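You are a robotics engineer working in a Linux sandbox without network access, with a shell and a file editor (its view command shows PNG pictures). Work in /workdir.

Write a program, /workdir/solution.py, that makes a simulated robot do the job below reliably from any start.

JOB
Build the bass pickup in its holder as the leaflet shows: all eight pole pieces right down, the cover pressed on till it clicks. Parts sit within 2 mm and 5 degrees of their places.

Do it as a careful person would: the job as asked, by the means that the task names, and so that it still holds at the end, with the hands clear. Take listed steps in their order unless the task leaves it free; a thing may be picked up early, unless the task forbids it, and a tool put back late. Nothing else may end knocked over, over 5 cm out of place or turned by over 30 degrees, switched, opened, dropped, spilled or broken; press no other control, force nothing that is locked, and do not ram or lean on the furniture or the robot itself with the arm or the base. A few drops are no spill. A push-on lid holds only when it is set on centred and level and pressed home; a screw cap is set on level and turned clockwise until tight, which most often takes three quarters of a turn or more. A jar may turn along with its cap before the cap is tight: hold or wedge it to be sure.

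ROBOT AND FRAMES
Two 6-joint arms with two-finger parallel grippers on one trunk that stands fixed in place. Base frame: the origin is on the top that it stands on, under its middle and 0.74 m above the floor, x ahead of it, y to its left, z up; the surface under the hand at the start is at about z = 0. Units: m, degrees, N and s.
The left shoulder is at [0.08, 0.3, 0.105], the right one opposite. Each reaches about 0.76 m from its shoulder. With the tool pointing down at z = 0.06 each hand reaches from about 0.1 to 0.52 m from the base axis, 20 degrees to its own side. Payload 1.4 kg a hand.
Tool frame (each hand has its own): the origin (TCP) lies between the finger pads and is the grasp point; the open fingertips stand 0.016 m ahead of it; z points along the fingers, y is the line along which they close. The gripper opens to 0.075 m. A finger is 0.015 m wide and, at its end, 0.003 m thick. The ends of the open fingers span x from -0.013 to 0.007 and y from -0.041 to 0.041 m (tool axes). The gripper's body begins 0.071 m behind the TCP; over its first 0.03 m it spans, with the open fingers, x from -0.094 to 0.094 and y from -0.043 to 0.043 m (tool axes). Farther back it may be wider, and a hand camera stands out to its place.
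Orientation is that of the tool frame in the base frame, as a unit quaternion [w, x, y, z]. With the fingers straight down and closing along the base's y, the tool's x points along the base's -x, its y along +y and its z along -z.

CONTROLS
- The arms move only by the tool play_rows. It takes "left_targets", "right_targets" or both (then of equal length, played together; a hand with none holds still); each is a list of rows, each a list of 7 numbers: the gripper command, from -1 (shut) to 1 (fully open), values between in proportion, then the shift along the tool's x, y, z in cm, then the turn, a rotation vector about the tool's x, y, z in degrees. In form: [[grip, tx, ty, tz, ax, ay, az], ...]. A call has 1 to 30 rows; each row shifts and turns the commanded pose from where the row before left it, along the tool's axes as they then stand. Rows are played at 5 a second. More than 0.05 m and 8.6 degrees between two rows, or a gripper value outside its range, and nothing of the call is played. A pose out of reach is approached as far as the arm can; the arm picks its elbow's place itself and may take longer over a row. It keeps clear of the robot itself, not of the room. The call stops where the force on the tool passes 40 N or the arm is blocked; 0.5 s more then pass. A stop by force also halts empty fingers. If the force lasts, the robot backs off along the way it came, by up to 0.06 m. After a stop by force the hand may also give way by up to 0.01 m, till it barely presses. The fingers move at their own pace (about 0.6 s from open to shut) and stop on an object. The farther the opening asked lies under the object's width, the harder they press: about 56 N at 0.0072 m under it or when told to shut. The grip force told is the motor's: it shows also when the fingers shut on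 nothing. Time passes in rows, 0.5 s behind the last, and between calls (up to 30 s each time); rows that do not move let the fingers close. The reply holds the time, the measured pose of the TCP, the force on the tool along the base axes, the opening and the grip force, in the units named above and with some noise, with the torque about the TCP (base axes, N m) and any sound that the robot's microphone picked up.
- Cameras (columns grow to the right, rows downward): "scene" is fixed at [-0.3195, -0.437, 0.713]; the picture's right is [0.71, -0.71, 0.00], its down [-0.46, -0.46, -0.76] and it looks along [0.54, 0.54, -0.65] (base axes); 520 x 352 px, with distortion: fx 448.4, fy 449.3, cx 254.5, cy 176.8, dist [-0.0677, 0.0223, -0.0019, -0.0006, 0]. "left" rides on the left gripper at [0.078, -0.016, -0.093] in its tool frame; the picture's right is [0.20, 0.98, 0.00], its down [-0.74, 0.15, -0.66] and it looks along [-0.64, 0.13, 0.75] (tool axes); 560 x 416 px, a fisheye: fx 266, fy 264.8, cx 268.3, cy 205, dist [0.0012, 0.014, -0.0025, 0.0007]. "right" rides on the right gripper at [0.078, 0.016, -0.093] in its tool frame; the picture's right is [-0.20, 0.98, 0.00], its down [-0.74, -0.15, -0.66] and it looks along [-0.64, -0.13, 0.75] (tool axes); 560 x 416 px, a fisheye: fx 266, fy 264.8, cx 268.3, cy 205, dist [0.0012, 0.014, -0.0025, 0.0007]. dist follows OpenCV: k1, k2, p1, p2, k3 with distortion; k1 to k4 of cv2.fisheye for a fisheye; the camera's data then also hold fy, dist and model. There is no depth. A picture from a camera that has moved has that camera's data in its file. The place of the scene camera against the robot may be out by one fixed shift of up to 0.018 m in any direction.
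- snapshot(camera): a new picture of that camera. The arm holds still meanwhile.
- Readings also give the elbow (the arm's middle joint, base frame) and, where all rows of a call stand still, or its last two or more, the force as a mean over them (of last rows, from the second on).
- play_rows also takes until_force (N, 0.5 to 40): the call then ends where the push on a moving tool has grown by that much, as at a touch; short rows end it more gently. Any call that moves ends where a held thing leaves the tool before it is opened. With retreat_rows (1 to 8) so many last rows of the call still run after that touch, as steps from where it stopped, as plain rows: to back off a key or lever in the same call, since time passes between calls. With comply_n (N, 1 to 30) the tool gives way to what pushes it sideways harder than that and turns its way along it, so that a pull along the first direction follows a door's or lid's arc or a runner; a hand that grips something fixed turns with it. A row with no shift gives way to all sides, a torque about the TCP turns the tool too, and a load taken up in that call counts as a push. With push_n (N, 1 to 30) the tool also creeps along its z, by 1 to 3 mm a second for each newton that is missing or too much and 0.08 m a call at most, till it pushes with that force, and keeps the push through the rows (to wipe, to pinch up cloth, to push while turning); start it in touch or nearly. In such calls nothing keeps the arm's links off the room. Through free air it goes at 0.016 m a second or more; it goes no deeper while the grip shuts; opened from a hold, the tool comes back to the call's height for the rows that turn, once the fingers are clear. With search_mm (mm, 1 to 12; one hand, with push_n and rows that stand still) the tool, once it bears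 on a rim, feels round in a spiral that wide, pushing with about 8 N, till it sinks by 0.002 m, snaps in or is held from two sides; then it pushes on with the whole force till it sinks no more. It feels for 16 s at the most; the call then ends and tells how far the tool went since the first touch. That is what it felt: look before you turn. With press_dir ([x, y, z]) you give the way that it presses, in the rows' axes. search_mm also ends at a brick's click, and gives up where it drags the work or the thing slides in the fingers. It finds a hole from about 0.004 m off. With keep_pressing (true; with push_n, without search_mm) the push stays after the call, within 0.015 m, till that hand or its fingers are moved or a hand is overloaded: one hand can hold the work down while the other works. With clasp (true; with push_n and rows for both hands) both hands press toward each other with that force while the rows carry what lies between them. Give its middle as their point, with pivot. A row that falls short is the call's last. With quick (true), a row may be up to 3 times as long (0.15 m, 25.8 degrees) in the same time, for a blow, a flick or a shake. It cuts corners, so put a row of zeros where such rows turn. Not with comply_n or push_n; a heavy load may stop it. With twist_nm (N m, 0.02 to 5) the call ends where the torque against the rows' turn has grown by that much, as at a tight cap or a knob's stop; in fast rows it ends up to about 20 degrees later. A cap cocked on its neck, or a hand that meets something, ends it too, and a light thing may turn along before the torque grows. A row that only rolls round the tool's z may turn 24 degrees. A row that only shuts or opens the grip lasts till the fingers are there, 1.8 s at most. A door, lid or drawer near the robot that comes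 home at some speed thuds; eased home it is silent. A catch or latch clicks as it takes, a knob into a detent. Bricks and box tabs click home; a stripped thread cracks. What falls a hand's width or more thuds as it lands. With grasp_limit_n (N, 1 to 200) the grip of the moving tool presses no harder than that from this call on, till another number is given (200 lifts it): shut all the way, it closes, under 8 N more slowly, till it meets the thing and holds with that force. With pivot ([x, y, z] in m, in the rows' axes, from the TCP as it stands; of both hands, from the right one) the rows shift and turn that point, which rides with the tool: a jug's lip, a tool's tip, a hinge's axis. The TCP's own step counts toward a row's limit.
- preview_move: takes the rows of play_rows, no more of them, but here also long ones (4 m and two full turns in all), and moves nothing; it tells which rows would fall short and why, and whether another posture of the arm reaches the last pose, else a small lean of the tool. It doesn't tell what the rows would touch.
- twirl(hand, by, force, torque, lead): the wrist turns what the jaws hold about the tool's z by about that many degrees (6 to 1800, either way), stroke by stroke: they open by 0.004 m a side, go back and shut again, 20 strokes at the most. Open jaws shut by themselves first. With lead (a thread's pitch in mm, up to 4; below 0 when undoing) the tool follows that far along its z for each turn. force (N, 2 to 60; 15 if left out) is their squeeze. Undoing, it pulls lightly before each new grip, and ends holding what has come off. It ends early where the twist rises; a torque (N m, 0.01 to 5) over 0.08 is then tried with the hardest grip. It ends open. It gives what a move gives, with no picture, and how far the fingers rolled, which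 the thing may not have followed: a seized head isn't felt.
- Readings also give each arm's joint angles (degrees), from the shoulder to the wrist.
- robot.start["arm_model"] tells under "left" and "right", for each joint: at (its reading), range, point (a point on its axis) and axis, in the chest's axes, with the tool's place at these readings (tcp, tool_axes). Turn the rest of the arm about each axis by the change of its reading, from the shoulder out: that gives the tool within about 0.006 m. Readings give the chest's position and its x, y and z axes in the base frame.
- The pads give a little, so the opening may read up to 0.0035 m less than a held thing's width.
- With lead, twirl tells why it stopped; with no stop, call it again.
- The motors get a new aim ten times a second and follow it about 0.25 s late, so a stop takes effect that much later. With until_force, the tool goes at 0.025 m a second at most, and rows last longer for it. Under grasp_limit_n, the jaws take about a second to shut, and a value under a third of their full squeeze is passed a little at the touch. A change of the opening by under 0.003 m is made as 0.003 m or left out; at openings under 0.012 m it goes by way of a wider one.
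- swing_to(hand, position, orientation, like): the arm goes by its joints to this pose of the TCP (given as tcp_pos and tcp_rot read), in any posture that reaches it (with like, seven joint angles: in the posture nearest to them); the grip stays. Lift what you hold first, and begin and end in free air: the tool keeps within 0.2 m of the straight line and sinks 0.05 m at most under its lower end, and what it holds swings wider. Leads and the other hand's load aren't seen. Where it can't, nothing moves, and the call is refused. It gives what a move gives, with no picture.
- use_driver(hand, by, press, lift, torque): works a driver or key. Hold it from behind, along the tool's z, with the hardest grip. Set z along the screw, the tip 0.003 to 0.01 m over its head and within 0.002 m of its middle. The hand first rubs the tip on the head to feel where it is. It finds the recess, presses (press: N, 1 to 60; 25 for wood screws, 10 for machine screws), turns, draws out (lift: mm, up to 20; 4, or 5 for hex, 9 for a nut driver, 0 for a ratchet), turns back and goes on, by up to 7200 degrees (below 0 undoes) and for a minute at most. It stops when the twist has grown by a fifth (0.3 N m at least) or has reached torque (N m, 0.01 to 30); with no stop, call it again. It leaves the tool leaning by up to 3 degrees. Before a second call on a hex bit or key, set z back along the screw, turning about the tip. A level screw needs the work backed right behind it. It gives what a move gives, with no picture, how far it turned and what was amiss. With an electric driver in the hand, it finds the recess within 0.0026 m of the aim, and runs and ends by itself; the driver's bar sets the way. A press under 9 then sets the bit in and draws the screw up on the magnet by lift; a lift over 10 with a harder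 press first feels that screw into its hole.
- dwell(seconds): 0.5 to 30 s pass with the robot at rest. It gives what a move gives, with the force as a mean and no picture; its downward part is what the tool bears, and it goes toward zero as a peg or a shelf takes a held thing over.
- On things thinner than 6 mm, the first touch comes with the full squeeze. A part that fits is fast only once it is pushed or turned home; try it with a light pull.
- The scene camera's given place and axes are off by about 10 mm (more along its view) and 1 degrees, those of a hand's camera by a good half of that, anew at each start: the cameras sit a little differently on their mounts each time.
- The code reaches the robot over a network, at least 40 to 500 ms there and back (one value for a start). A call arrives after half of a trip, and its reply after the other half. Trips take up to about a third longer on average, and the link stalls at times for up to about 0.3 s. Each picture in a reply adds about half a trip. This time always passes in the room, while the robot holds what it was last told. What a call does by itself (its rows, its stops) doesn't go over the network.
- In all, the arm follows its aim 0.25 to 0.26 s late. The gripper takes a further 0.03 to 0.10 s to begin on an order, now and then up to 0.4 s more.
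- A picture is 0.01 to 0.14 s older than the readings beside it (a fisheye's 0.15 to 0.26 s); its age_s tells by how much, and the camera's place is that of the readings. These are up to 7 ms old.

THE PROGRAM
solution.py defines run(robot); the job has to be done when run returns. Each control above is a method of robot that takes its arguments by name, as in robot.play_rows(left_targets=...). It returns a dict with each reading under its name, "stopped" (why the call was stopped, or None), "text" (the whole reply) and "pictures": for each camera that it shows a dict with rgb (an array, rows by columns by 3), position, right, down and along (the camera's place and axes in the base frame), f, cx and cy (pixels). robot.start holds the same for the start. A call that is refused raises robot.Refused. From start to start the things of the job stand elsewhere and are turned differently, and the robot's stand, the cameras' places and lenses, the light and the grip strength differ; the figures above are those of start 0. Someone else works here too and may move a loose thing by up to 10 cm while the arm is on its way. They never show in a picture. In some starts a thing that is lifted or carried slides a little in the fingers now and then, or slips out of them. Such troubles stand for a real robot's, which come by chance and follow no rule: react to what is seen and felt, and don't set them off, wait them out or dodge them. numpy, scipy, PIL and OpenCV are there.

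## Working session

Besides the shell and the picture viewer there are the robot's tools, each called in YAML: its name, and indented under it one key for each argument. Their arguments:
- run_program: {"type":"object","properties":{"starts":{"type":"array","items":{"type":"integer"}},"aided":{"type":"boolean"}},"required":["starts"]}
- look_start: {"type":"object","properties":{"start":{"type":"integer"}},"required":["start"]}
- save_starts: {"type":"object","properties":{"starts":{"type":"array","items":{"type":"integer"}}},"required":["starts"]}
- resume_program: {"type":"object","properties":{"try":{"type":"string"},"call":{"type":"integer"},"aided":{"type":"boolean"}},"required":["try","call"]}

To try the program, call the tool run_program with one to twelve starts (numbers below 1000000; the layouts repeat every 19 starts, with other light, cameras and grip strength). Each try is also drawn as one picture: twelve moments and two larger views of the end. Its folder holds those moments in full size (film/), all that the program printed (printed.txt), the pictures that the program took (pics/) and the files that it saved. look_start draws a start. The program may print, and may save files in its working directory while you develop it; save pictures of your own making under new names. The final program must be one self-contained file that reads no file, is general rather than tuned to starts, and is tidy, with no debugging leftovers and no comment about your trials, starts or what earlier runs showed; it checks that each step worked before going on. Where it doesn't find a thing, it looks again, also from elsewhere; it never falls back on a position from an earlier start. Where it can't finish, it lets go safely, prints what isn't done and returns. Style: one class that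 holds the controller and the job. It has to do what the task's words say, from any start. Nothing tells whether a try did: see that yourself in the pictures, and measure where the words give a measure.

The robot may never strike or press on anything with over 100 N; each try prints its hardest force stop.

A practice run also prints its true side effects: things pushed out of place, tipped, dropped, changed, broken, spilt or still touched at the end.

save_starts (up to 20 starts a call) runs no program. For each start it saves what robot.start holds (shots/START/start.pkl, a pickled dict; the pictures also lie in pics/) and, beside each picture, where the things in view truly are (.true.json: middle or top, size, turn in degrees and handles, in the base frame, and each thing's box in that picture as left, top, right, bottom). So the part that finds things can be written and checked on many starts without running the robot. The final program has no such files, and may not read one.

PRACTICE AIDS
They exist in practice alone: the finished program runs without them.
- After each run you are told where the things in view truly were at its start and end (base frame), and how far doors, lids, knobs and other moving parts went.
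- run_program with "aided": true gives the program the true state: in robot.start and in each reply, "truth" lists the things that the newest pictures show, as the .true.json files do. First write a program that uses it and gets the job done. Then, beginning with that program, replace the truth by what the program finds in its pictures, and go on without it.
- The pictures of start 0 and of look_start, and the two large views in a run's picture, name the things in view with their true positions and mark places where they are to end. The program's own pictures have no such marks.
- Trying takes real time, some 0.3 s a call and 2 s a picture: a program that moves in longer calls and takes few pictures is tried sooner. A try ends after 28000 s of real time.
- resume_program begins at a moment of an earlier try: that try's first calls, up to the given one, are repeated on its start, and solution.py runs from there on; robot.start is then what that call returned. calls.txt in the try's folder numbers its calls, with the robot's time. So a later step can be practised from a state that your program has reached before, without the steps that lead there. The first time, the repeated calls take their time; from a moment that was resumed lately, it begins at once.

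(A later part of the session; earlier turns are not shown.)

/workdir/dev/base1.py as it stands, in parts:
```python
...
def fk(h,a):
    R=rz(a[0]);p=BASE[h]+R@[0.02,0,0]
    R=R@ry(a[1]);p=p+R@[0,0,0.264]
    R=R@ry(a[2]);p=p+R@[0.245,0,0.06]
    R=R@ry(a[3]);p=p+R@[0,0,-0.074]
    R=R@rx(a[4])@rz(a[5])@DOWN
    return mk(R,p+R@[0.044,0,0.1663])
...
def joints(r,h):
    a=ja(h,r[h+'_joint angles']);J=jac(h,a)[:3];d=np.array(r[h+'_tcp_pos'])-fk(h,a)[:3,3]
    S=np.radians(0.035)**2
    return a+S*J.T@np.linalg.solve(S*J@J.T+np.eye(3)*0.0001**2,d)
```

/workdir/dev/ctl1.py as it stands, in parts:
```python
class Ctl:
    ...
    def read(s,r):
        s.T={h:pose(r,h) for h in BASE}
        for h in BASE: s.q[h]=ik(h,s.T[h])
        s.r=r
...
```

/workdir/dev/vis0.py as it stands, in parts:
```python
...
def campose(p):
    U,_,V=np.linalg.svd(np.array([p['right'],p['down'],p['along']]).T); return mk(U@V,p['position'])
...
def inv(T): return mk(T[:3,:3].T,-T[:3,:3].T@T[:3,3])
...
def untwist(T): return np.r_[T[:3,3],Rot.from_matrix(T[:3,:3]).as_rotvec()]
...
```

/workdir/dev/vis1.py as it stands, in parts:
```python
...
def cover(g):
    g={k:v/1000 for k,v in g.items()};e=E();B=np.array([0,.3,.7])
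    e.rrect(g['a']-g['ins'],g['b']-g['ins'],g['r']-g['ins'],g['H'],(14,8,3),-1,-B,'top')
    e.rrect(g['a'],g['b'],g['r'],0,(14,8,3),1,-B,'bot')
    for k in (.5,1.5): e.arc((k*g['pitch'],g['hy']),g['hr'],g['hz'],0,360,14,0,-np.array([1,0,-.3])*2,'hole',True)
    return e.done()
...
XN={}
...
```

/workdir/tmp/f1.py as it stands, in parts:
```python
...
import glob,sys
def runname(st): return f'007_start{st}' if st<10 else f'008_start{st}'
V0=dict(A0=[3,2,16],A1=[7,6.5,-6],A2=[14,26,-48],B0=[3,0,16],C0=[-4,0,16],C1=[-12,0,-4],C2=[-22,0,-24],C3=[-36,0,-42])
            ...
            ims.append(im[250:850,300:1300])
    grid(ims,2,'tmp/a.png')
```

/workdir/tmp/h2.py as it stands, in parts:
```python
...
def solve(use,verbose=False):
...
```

```bash
cd /workdir; cat runs/009_start1/pics/$(ls runs/009_start1/pics | grep json | sed -n 6p); echo; python3 tmp/h2.py | sed -n 13,20p; cat > tmp/s2.py <<'E'
exec(open('dev/vis1.py').read())
for run in ('009_start1','007_start3','008_start12'):
  L=pickle.load(open(f'runs/{run}/log.pkl','rb'));A={'left':[],'right':[]}
  for n,k,r,note in L:
    if n=='snapshot':
        h=k['camera'];p=r['pictures'][h];A[h].append(untwist(inv(fk(h,joints(last,h)))@campose(p)@inv(XN[h]))*([1e3]*3+[57.3]*3))
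    else: last=r
  for h in A:
    if A[h]: print(h,np.mean(A[h],0),np.std(A[h],0))
print({k:v for k,v in p.items() if k!='rgb'});print(last['text']);print(list(last))
E
python3 tmp/s2.py
```

```text
{"position": [0.2972, 0.1595, 0.1565], "right": [0.9831, 0.183, 0.0014], "down": [0.1391, -0.7521, 0.6442], "along": [0.119, -0.6331, -0.7649], "f": 266.0, "cx": 268.3, "cy": 205.0, "fy": 264.8, "dist": [0.0012, 0.014, -0.0025, 0.0007], "model": "fisheye", "age_s": 0.176}
['off', 'X', 'back', 'grav', 'base'] rms px 0.6
     off [ 0.92  0.25  0.32  0.31 -1.91  0.61]
     X [-0.82 -1.11 -1.82  0.76  0.21  0.03]
     back [0.19 0.08 0.03 0.14 0.11 0.09]
     grav [ 0.   -0.13  0.19 -0.99 -1.1   0.  ]
     base [ 0.3   0.66 -6.36 -0.12 -2.59 -0.35]
['off', 'X', 'back', 'grav', 'scale'] rms px 0.91
     off [ 0.82 -4.11  2.26 -0.41 -1.7   0.58]
left [0.17   0.13   0.1472 0.0608 0.1005 0.0273] [0.1499 0.12   0.1414 0.0213 0.0232 0.0253]
left [-0.0477 -0.2298  0.065   0.0172  0.0324 -0.0258] [0.2511 0.5151 0.1383 0.0386 0.0334 0.0485]
right [-0.187  -0.0779  0.324  -0.0197  0.0734 -0.0988] [0.3162 0.2248 0.0411 0.0526 0.0131 0.0341]
left [-0.5323  0.085   0.2894  0.0503  0.0875 -0.0086] [0.3056 0.2794 0.1726 0.1099 0.0613 0.0356]
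right [-0.375   0.3303  0.4146 -0.0374  0.0612 -0.0191] [0.4502 0.3124 0.1046 0.1046 0.0337 0.0335]
{'position': array([ 0.3305, -0.2201,  0.1689]), 'right': array([-0.9983,  0.0198,  0.0557]), 'down': array([0.0571, 0.5655, 0.8228]), 'along': array([-0.0152,  0.8245, -0.5657]), 'f': 266.0, 'cx': 268.3, 'cy': 205.0, 'fy': 264.8, 'dist': array([ 0.0012,  0.014 , -0.0025,  0.0007]), 'model': 'fisheye', 'age_s': 0.218}
time_s: 69.4
left_tcp_pos: [0.2806, 0.3615, 0.1387]
left_tcp_rot: [-0.003, -0.002, 1.0, 0.0]
left_contact_force: [-3.7, -0.9, -2.4]
left_moment: [-0.03, -0.11, -0.07]
left_gripper_width: 0.0
left_grasp_force: 41.5
left_joint angles: [-13.1, 0.3, 0.0, 101.3, 78.9, 90.1, -12.8]
left_elbow: [0.0811, 0.3049, 0.369]
right_tcp_pos: [0.2797, -0.3592, 0.1377]
right_tcp_rot: [-0.007, -0.003, 1.0, 0.002]
right_contact_force: [-5.5, 1.8, -3.8]
right_moment: [0.08, -0.14, 0.07]
right_gripper_width: 0.0
right_grasp_force: 41.5
right_joint angles: [-12.6, 0.4, 0.0, 101.5, 79.0, 89.9, -12.9]
right_elbow: [0.081, -0.305, 0.3691]
right joints allow a turn about the tool's z of: [140.0, -110.0]
chest position: [-0.0002, 0.0001, 0.1049]
chest axes: [[1.0, 0.0, 0.0], [0.0, 1.0, 0.0], [0.0, 0.0, 1.0]]
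['stopped', 'text', 'time_s', 'left_tcp_pos', 'left_tcp_rot', 'left_contact_force', 'left_moment', 'left_gripper_width', 'left_grasp_force', 'left_joint angles', 'left_elbow', 'right_tcp_pos', 'right_tcp_rot', 'right_contact_force', 'right_moment', 'right_gripper_width', 'right_grasp_force', 'right_joint angles', 'right_elbow', "right joints allow a turn about the tool's z of", 'chest position', 'chest axes', 'truth', 'pictures']
```

```bash
mkdir -p /workdir/src; cd /workdir; cat > src/a_head.py <<'E'
"""Builds the bass pickup in its holder: baseplate, two coils, eight pole pieces, cover.

The arms are soft and their readings are off, so everything is steered by the hand cameras.
One Kalman filter holds the arms' errors, the cameras' mounts and the pose of every thing; it
is fed by fitting each thing's edges to the pictures.  Lengths are in metres and angles in
radians unless they are written with MM or DEG.  A thing's frame lies in the middle of its
foot, with x along its long side.
"""
from types import SimpleNamespace as Record

import cv2
import numpy as np
from scipy.ndimage import gaussian_filter1d
from scipy.spatial.transform import Rotation

MM, DEG = 0.001, np.pi / 180
QUADRANTS = np.array([(1, 1), (-1, 1), (1, -1), (-1, -1)])


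# ---------------------------------------------------------------- rigid motions

def turn(axis, angle):
    """Rotation matrix about the x (0), y (1) or z (2) axis."""
    i, j = (axis + 1) % 3, (axis + 2) % 3
    matrix = np.eye(3)
    matrix[i, i] = matrix[j, j] = np.cos(angle)
    matrix[j, i] = np.sin(angle)
    matrix[i, j] = -matrix[j, i]
    return matrix


def frame(position=(0, 0, 0), axes=np.eye(3)):
    pose = np.eye(4)
    pose[:3, :3], pose[:3, 3] = axes, position
    return pose


def level(x, y, z, yaw):
    return frame((x, y, z), turn(2, yaw))


def inverse(pose):
    return frame(-pose[:3, :3].T @ pose[:3, 3], pose[:3, :3].T)


def moved(pose, points):
    return points @ pose[:3, :3].T + pose[:3, 3]


def from_twist(twist):
    return frame(twist[:3], cv2.Rodrigues(np.array(twist[3:], float))[0])


def to_twist(pose):
    return np.r_[pose[:3, 3], Rotation.from_matrix(pose[:3, :3]).as_rotvec()]


def yaw_of(pose):
    return np.arctan2(pose[1, 0], pose[0, 0])


def raised(pose, height):
    return frame((0, 0, height)) @ pose


def spread(shift, angle):
    """Standard deviations of a twist, given in millimetres and degrees."""
    return np.r_[np.ones(3) * shift * MM, np.ones(3) * angle * DEG]


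# ---------------------------------------------------------------- the arms

DOWN = np.diag([-1.0, 1.0, -1.0])
UPPER_ARM, FOREARM, WRIST = 0.264, np.array([0.245, 0, 0.06]), 0.074
HAND = np.array([0.044, 0, 0.1663])
JOINT_LOW = np.array([-148, -88, -88, -178, -88, -118]) * DEG
JOINT_HIGH = np.array([148, 118, 85, -2, 88, 118]) * DEG
FRICTION = np.array([0.5, 1.35, 0.9, 1.2, 0.88, 0.8]) * DEG      # how far a joint trails its command
BACKLASH = np.array([0.19, 0.08, 0.04, 0.15, 0.11, 0.09]) * DEG
STIFFNESS = np.array([80.0, 80.0, 80.0, 10.0, 10.0, 10.0])       # N m per radian
TIP, FULL_OPENING = 0.016, 0.075

# An arm's part of the filter's state.
OFFSET, PLAY, SAG, DRIFT, FOOT, MOUNT = (np.arange(6) + 6 * k for k in range(6))
DRIFT_SIZE = np.array([0.06, 0.06, 0.06, 0.1, 0.08, 0.08]) * DEG
ARM_SPREAD = np.r_[np.array([1.0, 1.5, 1.5, 2.0, 2.0, 2.0]) * DEG, 0.3 * BACKLASH + 0.02 * DEG,
                   np.array([0.0, 0.2, 0.3, 1.0, 1.0, 0.3]) * DEG, DRIFT_SIZE,
                   spread((2, 2, 5), (1, 1.2, 0.2)), spread((4, 4, 7), 0.5)]


def forward(base, joints):
    axes = turn(2, joints[0])
    position = base + axes[:, 0] * 0.02
    for angle, link in zip(joints[1:4], ((0, 0, UPPER_ARM), FOREARM, (0, 0, -WRIST))):
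        axes = axes @ turn(1, angle)
        position = position + axes @ link
    axes = axes @ turn(0, joints[4]) @ turn(2, joints[5]) @ DOWN
    return frame(position + axes @ HAND, axes)


def backward(base, pose):
    """Joint angles for a tool pose; None if it is out of reach."""
    wrist = pose[:3, 3] - pose[:3, :3] @ HAND - base
    swing = np.arctan2(wrist[1], wrist[0])
    axes = turn(2, -swing) @ pose[:3, :3] @ DOWN
    pitch = np.arctan2(axes[0, 2], axes[2, 2])
    out = np.hypot(wrist[0], wrist[1]) - 0.02 + WRIST * np.sin(pitch)
    up = wrist[2] + WRIST * np.cos(pitch)
    fore = np.linalg.norm(FOREARM)
    cosine = (out ** 2 + up ** 2 - UPPER_ARM ** 2 - fore ** 2) / (2 * UPPER_ARM * fore)
    if abs(cosine) > 1:
        return None
    bend = np.arccos(cosine)
    shoulder = np.arctan2(out, up) - np.arctan2(fore * np.sin(bend), UPPER_ARM + fore * cosine)
    elbow = bend - np.arctan2(FOREARM[0], FOREARM[2])
    return np.array([swing, shoulder, elbow, pitch - shoulder - elbow,
                     -np.arcsin(axes[1, 2]), np.arctan2(axes[1, 0], axes[1, 1])])


def jacobian(base, joints):
    """Shift and turn of the tool, in base axes, per radian of each joint."""
    pose = forward(base, joints)
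    columns = []
    for step in np.eye(6) * 1e-6:
        other = forward(base, joints + step)
        spin = other[:3, :3] @ pose[:3, :3].T
        columns.append(np.r_[other[:3, 3] - pose[:3, 3], spin[2, 1], spin[0, 2], spin[1, 0]])
    return np.array(columns).T * 1e6


def gravity_load(base, joints):
    """Rough measure of the weight that each joint bears."""
    motion = jacobian(base, joints)
    hand = forward(base, joints)[:3, :3] @ (-0.044, 0, -0.13)
    load = motion[2] + np.cross(hand, (0, 0, 1)) @ motion[3:]
    load[1] -= 0.2 * np.sin(joints[1])
    return 10 * load


def joint_margin(joints):
    return -np.pi if joints is None else min((joints - JOINT_LOW).min(), (JOINT_HIGH - joints).min())


def hand_pose(position, yaw=0.0, lean=0.0):
    """Tool pointing down, facing along yaw, its fingers leaning forward by lean."""
    return frame(position, turn(2, yaw) @ turn(1, -lean) @ DOWN)


# ---------------------------------------------------------------- edge models
# A model is a table of edge samples.  Each has a point, a tangent, an outward direction, the
# side from which it is seen (1 from outside, -1 from inside, 0 always) and colour weights
# under which the inside is the brighter (all zero: any change of colour will do).

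POINT, TANGENT, OUTWARD, SIDE, COLOUR = slice(0, 3), slice(3, 6), slice(6, 9), 9, slice(10, 13)
WARM, BRIGHT, ANY = np.array([1.0, 0, -1.0]), np.array([0.4, 0.45, 0.15]), np.zeros(3)
DARK = np.array([-0.1, -0.3, -0.6])


def samples(points, tangents, outward, side, colour):
    table = np.zeros((len(points), 13))
    table[:, POINT], table[:, TANGENT], table[:, OUTWARD] = np.array(points) * MM, tangents, outward
    table[:, SIDE], table[:, COLOUR] = side, colour
    return table


def flat_edges(points, outward, z, side, colour):
    """Level edges, given for one quadrant and mirrored into all four."""
    points = (QUADRANTS[:, None] * points).reshape(-1, 2)
    outward = (QUADRANTS[:, None] * outward).reshape(-1, 2)
    outward = np.c_[outward, np.zeros(len(points))]
    return samples(np.c_[points, np.full(len(points), z)], np.cross((0, 0, 1), outward), outward, side, colour)


def straight(start, end, z, count, side, colour):
    along = np.subtract(end, start) / np.linalg.norm(np.subtract(end, start))
    points = np.linspace(start + 1.2 * along, end - 1.2 * along, count)
    return flat_edges(points, np.tile((along[1], -along[0]), (count, 1)), z, side, colour)


def arc(centre, radius, z, count, side, colour, sweep=360):
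    angles = (np.arange(count) + 0.5) * sweep * DEG / count
    outward = np.c_[np.cos(angles), np.sin(angles)]
    return flat_edges(centre + radius * outward, outward, z, side, colour)


def outline(a, b, radius, z, side, colour):
    """A rounded rectangle of half sizes a and b."""
    parts = [straight((a - radius, b), (0, b), z, round((a - radius) / 3.5), side, colour)]
    if b - radius > 4:
        parts.append(straight((a, 0), (a, b - radius), z, round((b - radius) / 3), side, colour))
    if radius:
        parts.append(arc((a - radius, b - radius), radius, z, round(radius / 1.7), side, colour, 90))
    return np.vstack(parts)


def nest_edges(z_notch, z_rim, side):
    return np.vstack([straight((27.9, 21), (0, 21), z_notch, 8, side, -WARM),
                      straight((27.9, 27.9), (27.9, 21), z_notch, 3, side, -WARM),
                      straight((53.55, 30.9), (27.9, 30.9), z_rim, 8, side, -WARM),
                      straight((53.55, 0), (53.55, 30.9), z_rim, 10, side, -WARM)])


def pole_edges(eye):
    """A pole's rims, and its two flanks as they are seen from eye."""
    table = [arc((0, 0), 4.6, 21, 4, 0, ANY, 90), arc((0, 0), 4.7, 0.2, 4, 1, ANY, 90)]
    flank = np.cross((0, 0, 1), eye) / np.hypot(eye[0], eye[1])
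    for outward in (flank, -flank):
        points = 4.75 * outward + np.outer(np.linspace(1.5, 19.5, 9), (0, 0, 1))
        table.append(samples(points, (0, 0, 1), outward, 0, ANY))
    return np.vstack(table)


FINGER_OUTER = np.array([(7, 2.95, 16), (7.2, 7.7, -11.5), (7.4, 22.8, -48)])
FINGER_INNER = np.array([(7, 0, 16), (-4.5, 0, 16), (-20.4, 0.13, -2.4), (-40.3, 1.7, -23.7), (-56.6, 2.75, -41.8)])


def finger_edges(opening):
    """Outline of both fingers in the tool frame; the inner edges show only when they are wide apart."""
    runs = [(*FINGER_OUTER[:2], 8, (0, 1, 0)), (*FINGER_OUTER[1:], 12, (0, 1, 0)),
            (FINGER_INNER[0], FINGER_OUTER[0], 1, (0, 0, 1))]
    if opening > 0.045:
        runs += [(*FINGER_INNER[k:k + 2], count, (0, -1, 0)) for k, count in enumerate((2, 6, 6, 5))]
    table = []
    for start, end, count, outward in runs:
        share = (np.arange(count) + 1) / (count + 1)
        points = start + np.outer(share, end - start) + (0, opening / 2 / MM, 0)
        for mirror in np.array([(1, 1, 1), (1, -1, 1)]):
            table.append(samples(points * mirror, (end - start) * mirror / np.linalg.norm(end - start),
                                 outward * mirror, 0, DARK))
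    return np.vstack(table)


def box(a, b, z0, z1, x0=None):
    return np.array([(-a if x0 is None else x0, -b, z0), (a, b, z1)]) * MM


def kind(count, size, rests, edges, colour, boxes=()):
    """count: how many there are; size: half length, half width, height; rests: heights it is found at."""
    return Record(count=count, size=np.array(size) * MM, rests=np.array(rests) * MM, colour=colour,
                  edges=np.vstack(edges) if edges else None, boxes=list(boxes))


KINDS = {
    "holder": kind(1, (84.3, 49.5, 12), [0], [
        outline(84.3, 49.5, 0, 12, -1, WARM), outline(84.3, 49.5, 0, 0, 1, WARM),
        nest_edges(12, 12, 1), nest_edges(21.9, 25.35, -1), arc((72.7, 37.9), 4.15, 12.3, 10, 0, -WARM)], "wood",
        [box(53.55, 21, 12, 21.9), box(53.55, 30.9, 12, 24.4, 27.9), box(-27.9, 30.9, 12, 24.4, -53.55)]),
    "block": kind(1, (72.5, 39.8, 11), [0], [
        outline(72.5, 39.8, 0, 11, -1, WARM), outline(72.5, 39.8, 0, 0, 1, WARM),
        *[arc((x, 22), 5.4, 11, 8, 0, (-1, 0, 0.5)) for x in (18, 54)]], "wood"),
    "coil": kind(2, (44.85, 11.05, 14), [0], [
        outline(44.85, 11.05, 9.15, 14, -1, (0.55, 0.45, 0)), outline(44.85, 11.05, 9.15, 13.5, 1, (0.55, 0.45, 0)),
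        *[arc((x, 0), 4.92, 14, 8, 0, -BRIGHT, 180) for x in (9.5, 28.5)],
        arc((40.45, 0), 1.7, 14, 3, 0, -BRIGHT, 180)], "cream"),
    "cover": kind(1, (48.6, 26.65, 18), [0], [
        outline(48.2, 26.25, 4.9, 18, -1, DARK), outline(48.6, 26.65, 5.3, 0, 1, DARK),
        *[arc((x, 12), 5.37, 18.1, 10, 0, ANY) for x in (9.5, 28.5)]], "black"),
    "plate": kind(1, (48.85, 26.55, 2.6), [18, 0], [
        outline(48.85, 26.55, 4.9, 2.6, -1, (0.5, 0.5, -1)), outline(48.85, 26.55, 4.9, 0, 1, (0.5, 0.5, -1))], "brass"),
    "pole": kind(8, (4.75, 4.75, 21), [0], None, "steel"),
}


# ---------------------------------------------------------------- pictures

def project(lens, points):
    """Pixels of points given in a fisheye camera's frame."""
    off_axis = np.hypot(points[..., 0], points[..., 1]) + 1e-12
    angle = np.arctan2(off_axis, points[..., 2])
    scale = angle * np.polyval([*lens["dist"][::-1], 1], angle * angle) / off_axis
    return np.stack([lens["f"] * scale * points[..., 0] + lens["cx"],
                     lens["fy"] * scale * points[..., 1] + lens["cy"]], -1)


def camera_pose(picture):
    left, _, right = np.linalg.svd(np.array([picture["right"], picture["down"], picture["along"]]).T)
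    return frame(picture["position"], left @ right)


def pick_pixels(image, pixels, mode=cv2.INTER_LINEAR):
    pixels = pixels.astype(np.float32)
    return cv2.remap(image, pixels[..., 0], pixels[..., 1], mode)


def hidden(points, eye, bounds, slack=0.0004):
    """Which points a box hides from the eye."""
    rays = eye - points + 1e-12
    near, far = (bounds[0] + slack - points) / rays, (bounds[1] - slack - points) / rays
    return np.maximum(np.minimum(near, far).max(1), 0) < np.minimum(np.maximum(near, far).min(1), 1)


def edge_pixels(lens, pose, edges):
    """Pixel, tangent and outward normal of each edge sample."""
    points = edges[:, POINT]
    pixels = project(lens, moved(pose, points))
    along = project(lens, moved(pose, points + 1e-4 * edges[:, TANGENT])) - pixels
    outward = project(lens, moved(pose, points + 1e-4 * edges[:, OUTWARD])) - pixels
    along /= np.linalg.norm(along, axis=1, keepdims=True) + 1e-12
    normals = along[:, ::-1] * (1, -1)
    return pixels, along, normals * np.where((normals * outward).sum(1) < 0, -1, 1)[:, None]


def edge_motion(lens, pose, points, normals):
    """Pixels that each sample moves along its normal per unit of a twist of its thing."""
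    pixels = project(lens, moved(pose, points))
    shift = np.stack([((project(lens, moved(pose, points + step)) - pixels) * normals).sum(1)
                      for step in np.eye(3) * 1e-6], 1) * 1e6
    return np.c_[shift, np.cross(points, shift)]


def find_edges(shot, pose, edges, reach):
    """The likeliest edge within reach pixels of each sample: its pixel, normal and strength."""
    pixels, along, normals = edge_pixels(shot.lens, pose, edges)
    steps = np.arange(-reach - 3, reach + 3.01, 0.5)
    scan = pixels[:, None] + steps[:, None] * normals[:, None]
    profile = sum(pick_pixels(shot.light, scan + k * along[:, None], cv2.INTER_CUBIC) for k in (-0.8, 0, 0.8)) / 3
    change = -2 * gaussian_filter1d(profile, 1.6, axis=1, order=1)
    weights = edges[:, None, COLOUR]
    slope = np.where(weights.any(2), (change * weights).sum(2), np.linalg.norm(change, axis=2) / np.sqrt(3))
    peaks = np.zeros(slope.shape, bool)
    peaks[:, 6:-6] = (slope[:, 6:-6] >= slope[:, 5:-7]) & (slope[:, 6:-6] > slope[:, 7:-5])
    merit = np.where(peaks, slope * np.exp(-0.5 * (steps / (1.1 * reach)) ** 2), 0)
    rows, best = np.arange(len(edges)), merit.argmax(1).clip(1)
    before, top, after = (slope[rows, best + k] for k in (-1, 0, 1))
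    offset = steps[best] + (0.25 * (before - after) / np.minimum(before - 2 * top + after, -1e-9)).clip(-0.5, 0.5)
    floor = 0.7 + 0.02 * profile[rows, best].mean(1)
    return pixels + offset[:, None] * normals, normals, np.where(merit[rows, best] > 0, top / floor, 0)


def fit_edges(shot, pose, edges, prior):
    """Fits a model to a picture, starting from pose with the covariance prior.

    Gives the pose in the camera's frame, the edges' information matrix and remaining pull
    there, and the share of the samples that found their edge."""
    normals = edge_pixels(shot.lens, pose, edges)[2]
    motion = edge_motion(shot.lens, pose, edges[:, POINT], normals)
    doubt = np.sqrt(np.percentile(((motion @ prior) * motion).sum(1), 80))
    reaches = [r for r in (12, 8, 5) if r < 4 * doubt] + [3, 2, 1.5]
    stiffness, twist = np.linalg.inv(prior), np.zeros(6)
    for reach in reaches:
        found, normals, strength = find_edges(shot, pose @ from_twist(twist), edges, reach)
        trust = np.clip(strength / 1.5 - 0.5, 0, 1)
        motion = edge_motion(shot.lens, pose @ from_twist(twist), edges[:, POINT], normals)
        for scale in max(reach / 4, 0.4) * np.array([2.5, 1.5, 1, 1, 1]):
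            miss = ((found - project(shot.lens, moved(pose @ from_twist(twist), edges[:, POINT]))) * normals).sum(1)
            weighted = motion.T * trust / (scale ** 2 + miss ** 2)
            information, pull = weighted @ motion, weighted @ miss
            step = np.linalg.solve(information + stiffness, pull - stiffness @ twist)
            twist = twist + step
    return Record(pose=pose @ from_twist(twist), information=information, pull=pull - information @ step,
                  match=float(np.mean((abs(miss) < 0.7) * trust)), count=len(edges), edges=edges)


def ramp(values, start, end):
    return np.clip((values - start) / (end - start), 0, 1)


def colour_map(tint, colour):
    """How much each pixel looks like a material; tint is the log colour against the table's."""
    warmth, lightness = tint[..., 0] - tint[..., 2], tint.mean(-1)
    wood = ramp(warmth, 0.6, 0.95)
    cream = ramp(tint[..., 0], 0.3, 0.6) * ramp(warmth, 0.15, 0.35) * ramp(lightness, 0.1, 0.3)
    return {"wood": wood, "cream": cream, "brass": np.maximum(wood, cream),
            "black": ramp(lightness, -0.35, -0.7)}[colour]


def footprint_kernel(name, yaw, cell):
    """Template that answers to a thing's top in a map of its colour."""
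    a, b, _ = KINDS[name].size
    grid = np.arange(-round((np.hypot(a, b) + 0.014) / cell), round((np.hypot(a, b) + 0.014) / cell) + 1) * cell
    along = abs(grid[:, None] * np.cos(yaw) + grid * np.sin(yaw))
    across = abs(grid * np.cos(yaw) - grid[:, None] * np.sin(yaw))
    outside = np.maximum(along - a, across - b)
    inside, around = outside < 0, (outside > 0.002) & (outside < 0.013)
    if name == "holder":
        nest = (along < 0.05) & (across < 0.022)
        inside &= (along > 0.056) | (across > 0.033)
        return (inside / inside.sum() - 0.5 * around / around.sum() - 0.5 * nest / nest.sum()).astype(np.float32)
    return (inside / inside.sum() - around / around.sum()).astype(np.float32)
E
cat > src/b_see.py <<'E'


class PickupBuilder:
    """The controller and the job."""

    def __init__(self, robot):
        self.robot = robot
        self.state, self.cov = np.zeros(0), np.zeros((0, 0))
        self.things = []
        self.arms = [self.new_arm("left", 1), self.new_arm("right", -1)]
        self.read(robot.start)
        for arm in self.arms:
            arm.mount = inverse(forward(arm.base, arm.joints)) @ camera_pose(robot.start["pictures"][arm.name])

    def new_arm(self, name, side):
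        return Record(name=name, side=side, base=np.array([0.06, 0.3 * side, 0.105]), slots=self.new_slots(ARM_SPREAD),
                      joints=None, command=None, flank=np.zeros(6), friction=FRICTION.copy(), grip=1.0,
                      held=None, mount_known=False)

    # ------------------------------------------------------------ the filter

    def new_slots(self, deviations):
        old = len(self.state)
        self.state = np.r_[self.state, np.zeros(len(deviations))]
        self.cov = np.pad(self.cov, (0, len(deviations)))
        self.cov[old:, old:] = np.diag(deviations ** 2)
        return np.arange(old, len(self.state))

    def set_pose(self, thing, pose, deviations, arm=None):
        """Starts a thing's estimate afresh, in the table's frame or in an arm's tool frame."""
        thing.origin, thing.arm = pose, arm
        self.state[thing.slots] = self.cov[thing.slots, :] = self.cov[:, thing.slots] = 0
        self.cov[thing.slots, thing.slots] = deviations ** 2

    def add_thing(self, name, pose):
        thing = Record(name=name, kind=KINDS[name], slots=self.new_slots(np.zeros(6)), seat=None, sightings=0)
        self.set_pose(thing, pose, spread((40, 40, 0.15), (0.15, 0.15, 20)))
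        self.things.append(thing)
        return thing

    def note_joints(self, arm, joints):
        """Takes over new joint readings; an error learnt at one place fades as the joint moves on."""
        flank = arm.flank if arm.command is None else np.tanh((arm.command - joints) / (0.25 * DEG))
        if arm.joints is not None:
            keep = np.exp(-abs(joints - arm.joints) / (12 * DEG) - 0.1 * abs(flank - arm.flank) - 0.005)
            slots = arm.slots[DRIFT]
            self.state[slots] *= keep
            self.cov[slots, :] *= keep[:, None]
            self.cov[:, slots] *= keep
            self.cov[slots, slots] += (1 - keep ** 2) * DRIFT_SIZE ** 2
        arm.joints, arm.flank, arm.load = joints, flank, gravity_load(arm.base, joints)

    def read(self, reply):
        for arm in self.arms:
            a = np.array(reply[arm.name + "_joint angles"])
            joints = np.array([-arm.side * a[0], a[1], a[3] - 90, a[4] - 90, arm.side * (a[5] - 90), arm.side * a[6]]) * DEG
            # The tool's place is told more finely than the angles are.
            motion = jacobian(arm.base, joints)[:3]
            miss = reply[arm.name + "_tcp_pos"] - forward(arm.base, joints)[:3, 3]
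            self.note_joints(arm, joints + motion.T @ np.linalg.solve(motion @ motion.T + 0.027 * np.eye(3), miss))
            arm.opening = reply[arm.name + "_gripper_width"]
            arm.force = np.array(reply[arm.name + "_contact_force"])

    def joint_error(self, arm, state, flank, load):
        """True joint angles less their readings."""
        own = state[arm.slots]
        return own[OFFSET] + own[DRIFT] - (BACKLASH + own[PLAY]) * flank + own[SAG] * load

    def foot(self, arm, state):
        """How the whole arm stands against the table."""
        return frame(arm.base) @ from_twist(state[arm.slots[FOOT]]) @ frame(-arm.base)

    def tool(self, arm, state=None):
        """Where the tool truly is."""
        state = self.state if state is None else state
        joints = arm.joints + self.joint_error(arm, state, arm.flank, arm.load)
        return self.foot(arm, state) @ forward(arm.base, joints)

    def mount(self, arm, state=None):
        return arm.mount @ from_twist((self.state if state is None else state)[arm.slots[MOUNT]])

    def camera(self, arm):
        return self.tool(arm) @ self.mount(arm)

    def own_pose(self, thing, state=None):
        """A thing's pose on the table or, if it is held, in the tool frame."""
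        return thing.origin @ from_twist((self.state if state is None else state)[thing.slots])

    def pose(self, thing):
        return self.tool(thing.arm) @ self.own_pose(thing) if thing.arm else self.own_pose(thing)

    def view_model(self, arm, thing):
        """The pose of a thing (None: of the tool) in an arm's camera as a function of the state."""
        def model(state):
            pose = inverse(self.mount(arm, state))
            if thing and not thing.arm:
                pose = pose @ inverse(self.tool(arm, state))
            return pose @ self.own_pose(thing, state) if thing else pose
        slots = arm.slots if thing and not thing.arm else arm.slots[MOUNT]
        return model, np.r_[slots, thing.slots] if thing else slots

    @staticmethod
    def linearise(model, slots, state):
        pose = model(state)
        back, columns = inverse(pose), []
        for slot in slots:
            nudged = state.copy()
            nudged[slot] += 1e-6
            change = back @ model(nudged)
            columns.append((*change[:3, 3], change[2, 1], change[0, 2], change[1, 0]))
        return pose, np.array(columns).T * 1e6

    def expect(self, arm, thing):
        """Expected pose in the camera, and its covariance."""
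        model, slots = self.view_model(arm, thing)
        pose, slope = self.linearise(model, slots, self.state)
        return pose, slope @ self.cov[np.ix_(slots, slots)] @ slope.T + np.diag(spread(0.15, 0.15) ** 2)

    def fuse(self, model, slots, fit):
        """Iterated Kalman update with a fitted pose."""
        soften = np.linalg.inv(np.eye(6) + fit.information * spread(0.1, 0.12) ** 2)
        information, start = soften @ fit.information, self.state
        for _ in range(3):
            pose, slope = self.linearise(model, slots, self.state)
            miss = to_twist(inverse(pose) @ fit.pose)
            cross = self.cov[:, slots] @ slope.T
            gain = cross @ np.linalg.inv(np.eye(6) + information @ slope @ cross[slots])
            self.state = start + gain @ (information @ (miss + slope @ (self.state - start)[slots]) + soften @ fit.pull)
            if np.linalg.norm(miss[:3]) < 3 * MM and np.linalg.norm(miss[3:]) < 1.5 * DEG:
                break
        self.cov -= gain @ information @ cross.T
        self.cov = (self.cov + self.cov.T) / 2

    # ------------------------------------------------------------ seeing

    def look(self, arm):
        """Takes a picture and brings all estimates up to date; returns the things seen."""
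        return self.study(arm, self.robot.snapshot(camera=arm.name)["pictures"][arm.name])

    def study(self, arm, picture):
        self.note_joints(arm, backward(arm.base, camera_pose(picture) @ inverse(arm.mount)))
        rgb = np.asarray(picture["rgb"], np.float32)
        shot = Record(arm=arm, lens=picture, rgb=rgb, light=136 * (rgb / 200) ** 2.2, fits={})
        if arm.opening > 0.018 and not arm.held:
            self.see_fingers(shot)
        shot.clear = self.clear_pixels(shot)
        shot.tint = self.tint(shot)
        self.track_all(shot)
        for name, sort in KINDS.items():
            known = [thing for thing in self.things if thing.name == name]
            if len(known) < sort.count or any(self.is_overdue(shot, thing) for thing in known):
                for fit in self.detect(shot, name):
                    self.take_in(shot, name, fit)
        lost = [thing for thing in self.things if self.is_overdue(shot, thing) and self.is_located(shot, thing)]
        dbg('study', self, shot, lost)
        self.things = [thing for thing in self.things if not any(thing is other for other in lost)]
        return shot

    def see_fingers(self, shot):
        """The fingers' outline tells where the camera sits on the hand."""
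        arm, edges = shot.arm, finger_edges(shot.arm.opening)
        pose, prior = self.expect(arm, None)
        if not arm.mount_known:
            image = cv2.GaussianBlur(np.log(shot.light @ -DARK.astype(np.float32) + 3), (0, 0), 2.5)
            slopes = np.dstack([cv2.Sobel(image, -1, 1, 0), cv2.Sobel(image, -1, 0, 1)])
            shifts = np.mgrid[-10:11, -8:9, -10:11].reshape(3, -1).T * 1.5 * MM
            pixels = project(shot.lens, moved(pose, edges[:, POINT] + shifts[:, None]))
            merit = (pick_pixels(slopes, pixels) * edge_pixels(shot.lens, pose, edges)[2]).sum(2).clip(-1, 1).sum(1)
            pose, prior = pose @ frame(shifts[merit.argmax()]), np.diag(spread(2, 0.6) ** 2)
        fit = fit_edges(shot, pose, edges, prior)
        dbg('fingers', self, shot, fit)
        if fit.match > 0.6:
            self.fuse(*self.view_model(arm, None), fit)
            arm.mount_known = True

    def clear_pixels(self, shot):
        """Pixels that neither the lens's rim nor the hand covers."""
        lens, arm = shot.lens, shot.arm
        clear = np.zeros(shot.rgb.shape[:2], np.uint8)
        cv2.circle(clear, (round(lens["cx"]), round(lens["cy"])), round(1.08 * lens["f"]), 1, -1)
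        hulls = [np.array([(x, y, z) for x in (-94, 12) for y in (-50, 50) for z in (-59, -100)])]
        for mirror in (1, -1):
            for part in ([*FINGER_OUTER[:2], *FINGER_INNER[:3], (7.2, 0, -11.5)],
                         [*FINGER_OUTER[1:], *FINGER_INNER[2:], (7.2, 0, -11.5), (8, 28, -60), (8, 0, -60), (-75, 3, -60)]):
                hulls.append((np.array(part) + (0, arm.opening / 2 / MM, 0)) * (1, mirror, 1))
        for hull in hulls:
            points = np.linspace(hull[:, None], hull[None], 6).reshape(-1, 3) * MM
            pixels = project(lens, moved(inverse(self.mount(arm)), points))
            cv2.fillConvexPoly(clear, cv2.convexHull(pixels.round().astype(np.int32)), 0)
        return cv2.erode(clear, np.ones((5, 5), np.uint8), borderValue=0)

    def top_view(self, shot, image, z, cell, half):
        """An image as seen from above on the plane at height z: grid points, values, and which are in view."""
        camera = self.camera(shot.arm)
        middle = camera[:2, 3] + camera[:2, 2] * 0.5 * half
        steps = np.arange(-half, half, cell)
        points = np.dstack([*np.meshgrid(middle[0] + steps, middle[1] + steps, indexing="ij"), np.full((len(steps),) * 2, z)])
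        pixels = project(shot.lens, moved(inverse(camera), points))
        return points, pick_pixels(image, pixels), pick_pixels(shot.clear, pixels, cv2.INTER_NEAREST) > 0

    def tint(self, shot):
        """Log colours against the table's, which is the common cool colour below the hand."""
        logs = np.log(cv2.GaussianBlur(shot.rgb, (0, 0), 0.7) + 8)
        _, values, seen = self.top_view(shot, logs, 0, 0.004, 0.25)
        values = values[seen]
        warmth = values[:, 0] - values[:, 2]
        return logs - np.median(values[warmth < np.percentile(warmth, 5) + 0.15], axis=0)

    def visible_edges(self, shot, name, pose, thing=None):
        """The samples of a model that the camera can see, and their share of all that face it."""
        eye, sort = inverse(pose)[:3, 3], KINDS[name]
        edges = pole_edges(eye) if name == "pole" else sort.edges
        facing = np.sign(((eye - edges[:, POINT]) * edges[:, OUTWARD]).sum(1))
        keep = (edges[:, SIDE] == 0) | (edges[:, SIDE] == facing)
        for bounds in sort.boxes:
            keep &= ~hidden(edges[:, POINT], eye, bounds)
        edges = edges[keep]
        points = moved(pose, edges[:, POINT])
        keep = pick_pixels(shot.clear, project(shot.lens, points)[None], cv2.INTER_NEAREST)[0] > 0
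        if keep.any():
            camera = self.camera(shot.arm)
            for other in self.things:
                if other is not thing and (thing or other.name != name):
                    to_other = inverse(self.pose(other)) @ camera
                    a, b, height = other.kind.size
                    for bounds in [np.array([(-a, -b, 0), (a, b, height)]), *other.kind.boxes]:
                        keep &= ~hidden(moved(to_other, points), to_other[:3, 3], bounds)
        return edges[keep], keep.mean()

    def in_view(self, shot, thing):
        """Share of a thing's edges that the picture should show."""
        if thing.arm not in (None, shot.arm):
            return 0
        pose = inverse(self.camera(shot.arm)) @ self.pose(thing)
        if np.linalg.norm(pose[:3, 3]) > (0.3 if thing.name == "pole" else 0.38):
            return 0
        return self.visible_edges(shot, thing.name, pose, thing)[1]

    def is_overdue(self, shot, thing):
        """A loose thing that should show plainly, but was not seen."""
        return (id(thing) not in shot.fits and not thing.arm and thing.seat is None
                and self.in_view(shot, thing) > 0.75)

    def is_located(self, shot, thing):
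        return thing.name != "holder" and np.trace(self.expect(shot.arm, thing)[1][:3, :3]) < (3 * MM) ** 2

    def track_all(self, shot):
        for thing in sorted(self.things, key=lambda thing: -thing.kind.size[0]):
            if id(thing) not in shot.fits and self.in_view(shot, thing) > 0.2:
                self.track(shot, thing)

    def track(self, shot, thing):
        pose, prior = self.expect(shot.arm, thing)
        if np.trace(prior[:3, :3]) > ((3 if thing.name == "pole" else 8) * MM) ** 2:
            return
        edges = self.visible_edges(shot, thing.name, pose, thing)[0]
        fit = fit_edges(shot, pose, edges, 2 * prior)
        miss = to_twist(inverse(pose) @ fit.pose)
        fit.surprise = miss @ np.linalg.solve(prior, miss)
        dbg('track', self, shot, thing, fit)
        if fit.match > 0.5 and fit.surprise < 60:
            self.accept(shot, thing, fit)

    def accept(self, shot, thing, fit):
        self.fuse(*self.view_model(shot.arm, thing), fit)
        shot.fits[id(thing)] = fit
        thing.sightings += 1

    def detect(self, shot, name):
        """Searches the whole picture for things of a kind; yields their fits."""
        if name == "pole":
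            return
        sort, cell = KINDS[name], 0.0025
        for rest in sort.rests:
            points, tint, seen = self.top_view(shot, shot.tint, rest + sort.size[2], cell, 0.28)
            image = ((2 * colour_map(tint, sort.colour) - 1) * seen).astype(np.float32)
            yaws = np.arange(0, 180, 7.5) * DEG
            answers = np.array([cv2.filter2D(image, -1, footprint_kernel(name, yaw, cell), borderType=cv2.BORDER_CONSTANT)
                                for yaw in yaws])
            best = answers.max(0)
            for _ in range(sort.count + 2):
                i, j = np.unravel_index(best.argmax(), best.shape)
                if best[i, j] < 0.9:
                    break
                guess = level(*points[i, j, :2], rest, yaws[answers[:, i, j].argmax()])
                score = best[i, j]  #D
                best[np.linalg.norm(points - points[i, j], axis=2) < 0.02 + sort.size[1]] = 0
                fit = self.verify(shot, name, guess)
                dbg('detect', self, shot, name, guess, score, fit)
                if fit and fit.match > 0.7:
                    fit.rest = rest
                    yield fit

    def verify(self, shot, name, guess):
        """Fits a model near a guessed pose; None if that place is taken or mostly out of view."""
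        for thing in self.things:
            inside = abs(moved(inverse(self.pose(thing)), guess[:3, 3])[:2]) < thing.kind.size[:2]
            if inside.all() and id(thing) in shot.fits and not thing.arm:
                return None
        doubt = spread((6, 6, 6), (2.5, 2.5, 5)) if not shot.fits else spread((4, 4, 1), (0.5, 0.5, 5))
        best = None
        for shift in (0, 0.007, -0.007):
            pose = inverse(self.camera(shot.arm)) @ guess @ frame((shift, 0, 0))
            for scale in (1, 0.5):
                edges, share = self.visible_edges(shot, name, pose)
                if share < 0.6:
                    return best
                fit = fit_edges(shot, pose, edges, np.diag(doubt * scale) ** 2)
                pose = fit.pose
            if not best or fit.match > best.match:
                best = fit
            if best.match > 0.9:
                break
        return best

    def take_in(self, shot, name, fit):
        """Ties a find to the known thing that it agrees with, or else enters it as new."""
        unseen = [thing for thing in self.things
                  if thing.name == name and id(thing) not in shot.fits and not thing.arm and thing.seat is None]
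        for thing in unseen:
            pose, prior = self.expect(shot.arm, thing)
            if pose[:3, 0] @ fit.pose[:3, 0] < 0:
                flip = np.array([-1, -1, 1, -1, -1, 1])
                fit.pose = fit.pose @ level(0, 0, 0, np.pi)
                fit.information, fit.pull = fit.information * np.outer(flip, flip), fit.pull * flip
            miss = to_twist(inverse(pose) @ fit.pose)
            if name == "holder" or miss @ np.linalg.solve(prior + np.diag(spread(1.5, 1.5) ** 2), miss) < 25:
                break
        else:
            pose = self.camera(shot.arm) @ fit.pose
            if sum(thing.name == name for thing in self.things) >= KINDS[name].count:
                if not unseen:
                    return
                gone = min(unseen, key=lambda thing: np.linalg.norm(self.pose(thing)[:3, 3] - pose[:3, 3]))
                self.things = [thing for thing in self.things if thing is not gone]
            thing = self.add_thing(name, level(*pose[:2, 3], fit.rest, yaw_of(pose)))
        self.accept(shot, thing, fit)
        self.track_all(shot)
E
cat > dev/off.py <<'E'
import pickle,sys,time,json,glob
DBG={}
def dbg(tag,*a):
    if tag in DBG: DBG[tag](*a)
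for f in ('a_head','b_see'): exec(compile(open(f'/workdir/src/{f}.py').read(),f,'exec'))
np.set_printoptions(precision=2,suppress=True,linewidth=190)
def runname(st): return f'007_start{st}' if st<10 else f'008_start{st}'
def grid(ims,nc,out):
    H=max(i.shape[0] for i in ims); W=max(i.shape[1] for i in ims)
    ims=[np.pad(i,((0,H-i.shape[0]),(0,W-i.shape[1]),(0,0))) for i in ims]
    while len(ims)%nc: ims.append(ims[0]*0)
    cv2.imwrite(out,np.vstack([np.hstack(ims[i:i+nc]) for i in range(0,len(ims),nc)])[:,:,::-1])
def overlay(B,shot,sc=1,label=None,gamma=1):
    im=cv2.resize(np.ascontiguousarray((255*(shot.rgb/255)**gamma).astype(np.uint8)[::-1,::-1]),None,fx=sc,fy=sc,interpolation=cv2.INTER_CUBIC)
    for t in B.things:
        if t.arm not in (None,shot.arm): continue
        T=inverse(B.camera(shot.arm))@B.pose(t)
        if T[2,3]<0.02: continue
        e=B.visible_edges(shot,t.name,T,t)[0];col=(0,255,0) if id(t) in shot.fits else (255,0,0)
        for u in project(shot.lens,moved(T,e[:,POINT])):
            c=(int((559.5-u[0])*sc),int((415.5-u[1])*sc))
            if sc>1.5: cv2.circle(im,c,1,col,-1)
            elif 0<=c[0]<im.shape[1] and 0<=c[1]<im.shape[0]: im[c[1],c[0]]=col
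    if label is not None: cv2.putText(im,str(label),(5,18),0,0.6,(255,255,0),2)
    return im
def replay(st,each=None):
    L=pickle.load(open(f'/workdir/runs/{runname(st)}/log.pkl','rb'));start=pickle.load(open(f'/workdir/shots/{st}/start.pkl','rb'))
    B=PickupBuilder(Record(start=start));truth={};k_=0
    for n,k,r,note in L:
        for t in (r.get('truth') or []): truth[(t['name'],tuple(t['centre']))]=t
        if n=='snapshot':
            arm=B.arms[k['camera']=='right'];arm.command=note[2]
            shot=B.study(arm,r['pictures'][arm.name])
            if each: each(B,shot,k_)
            k_+=1
        else: B.read(r)
    return B,list(truth.values())
E
cat > tmp/t1.py <<'E'
exec(open('dev/off.py').read())
DBG['fingers']=lambda B,s,f:print('  fingers %.2f'%f.match)
DBG['track']=lambda B,s,t,f:print('  track',t.name,'%.2f %d s%.0f'%(f.match,f.count,f.surprise),end=';')
DBG['detect']=lambda B,s,n,g,sc,f:print('  det',n,g[:2,3]*1000,'%.2f'%sc,f and '%.2f'%f.match,end=';')
DBG['study']=lambda B,s,l:print('\n--',s.arm.name,[t.name for t in l])
ims=[];t0=time.time()
B,tr=replay(int(sys.argv[1]),lambda B,s,k:ims.append(overlay(B,s,0.85,k)))
print(time.time()-t0)
for t in B.things: print(t.name,B.pose(t)[:3,3]*1000,round(yaw_of(B.pose(t))/DEG))
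print([(t['name'],t['centre'],t['yaw']) for t in tr if t['name']!='pole piece'])
grid(ims,4,'tmp/a.png')
E
python3 tmp/t1.py 3
```

```text
  fingers 0.94
  det holder [312.42 229.24] 1.58 0.96;  det coil [537.61 248.55] 1.01 0.26;  det coil [307.61 151.05] 0.96 None;  det cover [432.61  43.55] 1.02 0.30;  det plate [307.61  58.55] 1.07 0.79;  det plate [307.61 286.05] 1.03 None;  det plate [314.66 286.89] 1.11 None;  det plate [307.16  59.39] 1.07 None;
-- left []
  fingers 0.99
  det block [177.87 364.84] 0.95 0.08;  det coil [305.37 299.84] 1.18 0.28;  det cover [ 75.37 322.34] 1.03 0.37;  det cover [ -9.63 354.84] 0.98 0.14;
-- left []
  fingers 0.93
  track holder 0.86 284 s7;  det coil [183.67 183.66] 1.46 1.00;  det coil [448.67 218.66] 1.43 1.00;  det coil [518.67 213.66] 0.98 0.41;  det coil [203.67 316.16] 0.92 0.18;  det cover [440.78  23.11] 1.18 0.92;  det cover [ 60.78 293.11] 0.94 0.12;
-- left []
  track holder 1.00 103 s15;  track plate 0.54 92 s39;  track cover 0.96 168 s22;  det block [281.8   13.06] 1.93 None;  det block [-93.2   95.56] 1.07 0.24;
-- left []
  track holder 0.97 107 s23;  track plate 0.36 92 s17;  track cover 1.00 97 s4;  track coil 1.00 136 s8;  det block [283.18  12.92] 1.91 0.92;  track plate 0.36 92 s46;  det plate [270.78  -1.96] 1.13 None;  det plate [293.28  60.54] 1.12 None;  det plate [515.78 210.54] 1.01 0.35;  det plate [293.28  55.54] 1.24 None;  det plate [278.28 -39.46] 1.19 None;  det plate [438.28 210.54] 1.11 None;
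-- left ['plate']
  track holder 0.93 114 s12;  track block 0.94 146 s33;  track cover 1.00 168 s7;  track coil 1.00 127 s21;  track coil 1.00 56 s4;  det plate [279.54  52.58] 1.18 None;  det plate [529.54 -37.42] 1.00 0.37;  det plate [279.54  60.08] 1.23 None;  det plate [269.54 -17.42] 0.99 None;  det plate [537.04 -44.92] 0.95 0.23;
-- left []
  fingers 0.96
  det cover [435.19 -19.42] 1.04 1.00;
-- right []
  fingers 1.00
  det plate [ 327.92 -627.85] 1.22 0.64;  det plate [ 310.42 -647.85] 1.17 0.24;
-- right []
  fingers 0.96
  det plate [276.04 -33.08] 1.09 1.00;  det plate [257.27 -68.78] 1.02 None;
-- right []
  track block 0.29 112 s20;  track plate 0.57 92 s56;  track cover 0.20 168 s9;  det cover [370.28 -88.11] 1.49 0.33;  det cover [-67.22   1.89] 0.93 0.11;  det cover [ 17.78 -38.11] 0.93 0.12;
-- right ['cover']
  track block 0.23 164 s24;  track plate 0.30 84 s48;  track coil 0.22 83 s3;  det block [274.13 -24.5 ] 1.57 0.97;  track plate 0.03 75 s6;  track coil 0.00 100 s0;  det block [281.63  35.5 ] 0.96 None;  det cover [388.37 -60.22] 1.01 0.31;  det plate [295.87 107.28] 1.45 0.55;  det plate [523.37 -67.72] 1.12 0.56;  det plate [263.37 -40.22] 1.12 None;  det plate [303.37 132.28] 1.61 None;  det plate [275.87  39.78] 1.18 None;  det plate [278.37 -55.22] 1.17 None;
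-- right ['plate']
  track block 0.66 89 s30;  det cover [402.95 -63.72] 1.73 0.97;  det plate [284.89 -54.46] 1.25 None;  det plate [519.89 -36.96] 0.99 0.45;  det plate [277.39 -36.96] 1.32 None;
-- right []
4.788433790206909
holder [305.85 218.54   0.03] 87
coil [171.83 184.73  -0.14] 17
coil [436.48 205.98   0.25] 87
block [295.43  -3.81   0.17] 88
cover [433.12 -33.47  -0.56] 68
[('pickup baseplate', [0.184, 0.355, 0.023], -81.0), ('pickup coil', [0.443, 0.218, 0.007], -90.0), ('pickup coil', [0.181, 0.186, 0.007], 19.0), ('pickup cover', [0.44, 0.001, 0.009], -109.0), ('plate rest', [0.184, 0.355, 0.009], -81.0), ('leaflet', [0.606, 0.161, 0.133], -89.0), ('pole block', [0.297, 0.02, 0.006], -90.0)]
```

```bash
cd /workdir; cat > tmp/t2.py <<'E'
exec(open('dev/off.py').read())
KINDS['plate'].count=0
NM={'pickup baseplate':'plate','pickup coil':'coil','pickup cover':'cover','pole block':'block','pole piece':'pole'}
out={};sur=[]
DBG['track']=lambda B,s,t,f:sur.append((t.name,f.match,f.surprise))
for st in range(19):
    shots=[]
    def each(B,s,k): s.cam=B.camera(s.arm);shots.append(s)
    B,tr=replay(st,each);err=[]
    for t in B.things:
        p=B.pose(t)[:2,3];c=[np.array(u['centre'][:2])-p for u in tr if NM.get(u['name'])==t.name]
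        if c: err.append(min(c,key=np.linalg.norm)*1000)
    H=[t for t in B.things if t.name=='holder']
    print(st,''.join(t.name[0]+t.name[2] +' ' for t in B.things),np.mean(err,0),np.std(err,0),H and (B.pose(H[0])[:2,3]*1000+np.mean(err,0)).round(),H and round(yaw_of(B.pose(H[0]))/DEG))
    # align by rigid 2d fit
    A=[];Bq=[]
    for t in B.things:
        p=B.pose(t)[:2,3];c=[np.array(u['centre'][:2]) for u in tr if NM.get(u['name'])==t.name]
        if c: A.append(min(c,key=lambda q:np.linalg.norm(q-p)));Bq.append(p)
    A=np.array(A);Bq=np.array(Bq);a=A-A.mean(0);b=Bq-Bq.mean(0);th=np.arctan2((a[:,0]*b[:,1]-a[:,1]*b[:,0]).sum(),(a*b).sum())
    W=level(*Bq.mean(0),0,th)@frame((*-A.mean(0),0))
    out[st]=dict(W=W,tr=tr,holder=B.pose(H[0]) if H else None,shots=[dict(cam=s.cam,lens=s.lens,clear=s.clear,n=len(s.fits),base=np.log(cv2.GaussianBlur(s.rgb,(0,0),0.7)+8)[200,200]-s.tint[200,200]) for s in shots])
pickle.dump(out,open('tmp/sv.pkl','wb'))
for n in KINDS:
    a=np.array([s[1:] for s in sur if s[0]==n])
    if len(a): print(n,len(a),'match',np.percentile(a[:,0],[2,5,10,25,50]),'surprise',np.percentile(a[:,1],[50,75,90,97]))
E
time python3 tmp/t2.py
```

```text
0 ci ci hl cv bo  [11.09 -2.85] [1.23 1.56] [261.  76.] 90
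1 hl ci ci cv bo  [3.96 4.01] [2.89 1.73] [313.  76.] 89
2 ci hl bo cv ci  [-0.77 -9.62] [2.94 2.71] [311.  29.] 91
3 hl ci ci cv bo  [-1.59 -3.42] [1.93 1.4 ] [313. 226.] 90
4 hl ci ci bo cv  [ 1.99 -2.69] [2.4  5.42] [311. 129.] 90
5 hl ci ci cv bo  [ -4.59 -10.22] [1.02 3.03] [312. 124.] 90
6 ci hl cv bo ci  [6.34 4.81] [3.03 2.81] [313.  27.] 88
7 ci ci hl bo cv  [7.21 1.39] [3.02 2.07] [313.  27.] 89
8 hl ci ci cv bo  [-3.26  4.77] [2.78 3.54] [313.  77.] 88
9 ci hl ci bo cv  [-15.42   4.72] [0.83 1.11] [312.  26.] 89
10 hl ci bo cv ci  [-0.66 -1.8 ] [0.63 1.54] [312. -25.] 90
11 hl ci ci cv bo  [ 8.88 -9.95] [3.95 5.54] [311.  75.] 91
12 hl ci ci cv bo  [11.69  0.51] [1.06 2.03] [312.  78.] 90
13 ci ci hl bo  [-2.27 -5.93] [2.44 2.45] [312.  25.] 91
14 hl ci ci cv bo  [-4.78  6.67] [1.11 2.77] [313. 124.] 89
15 ci ci hl bo cv  [16.49 -1.98] [0.92 0.56] [311.  26.] 90
16 ci ci hl bo cv  [ 0.49 -4.23] [0.82 0.66] [312.  25.] 90
17 hl cv ci bo ci  [-20.17  -6.68] [5.28 3.69] [308. 120.] 93
18 ci hl ci bo cv  [ 2.85 -1.17] [1.31 0.56] [311. -75.] 90
holder 98 match [0.47 0.56 0.65 0.73 0.85] surprise [ 25.77  46.37  89.32 118.26]
block 96 match [0.17 0.29 0.37 0.47 0.76] surprise [ 30.9   65.31 100.34 169.89]
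coil 125 match [0.06 0.09 0.27 0.97 1.  ] surprise [  6.51  23.95 103.11 178.58]
cover 98 match [0.2  0.3  0.37 0.67 0.92] surprise [ 38.06  64.24 126.08 166.96]
real	1m11.728s
user	1m9.966s
sys	0m1.206s
```

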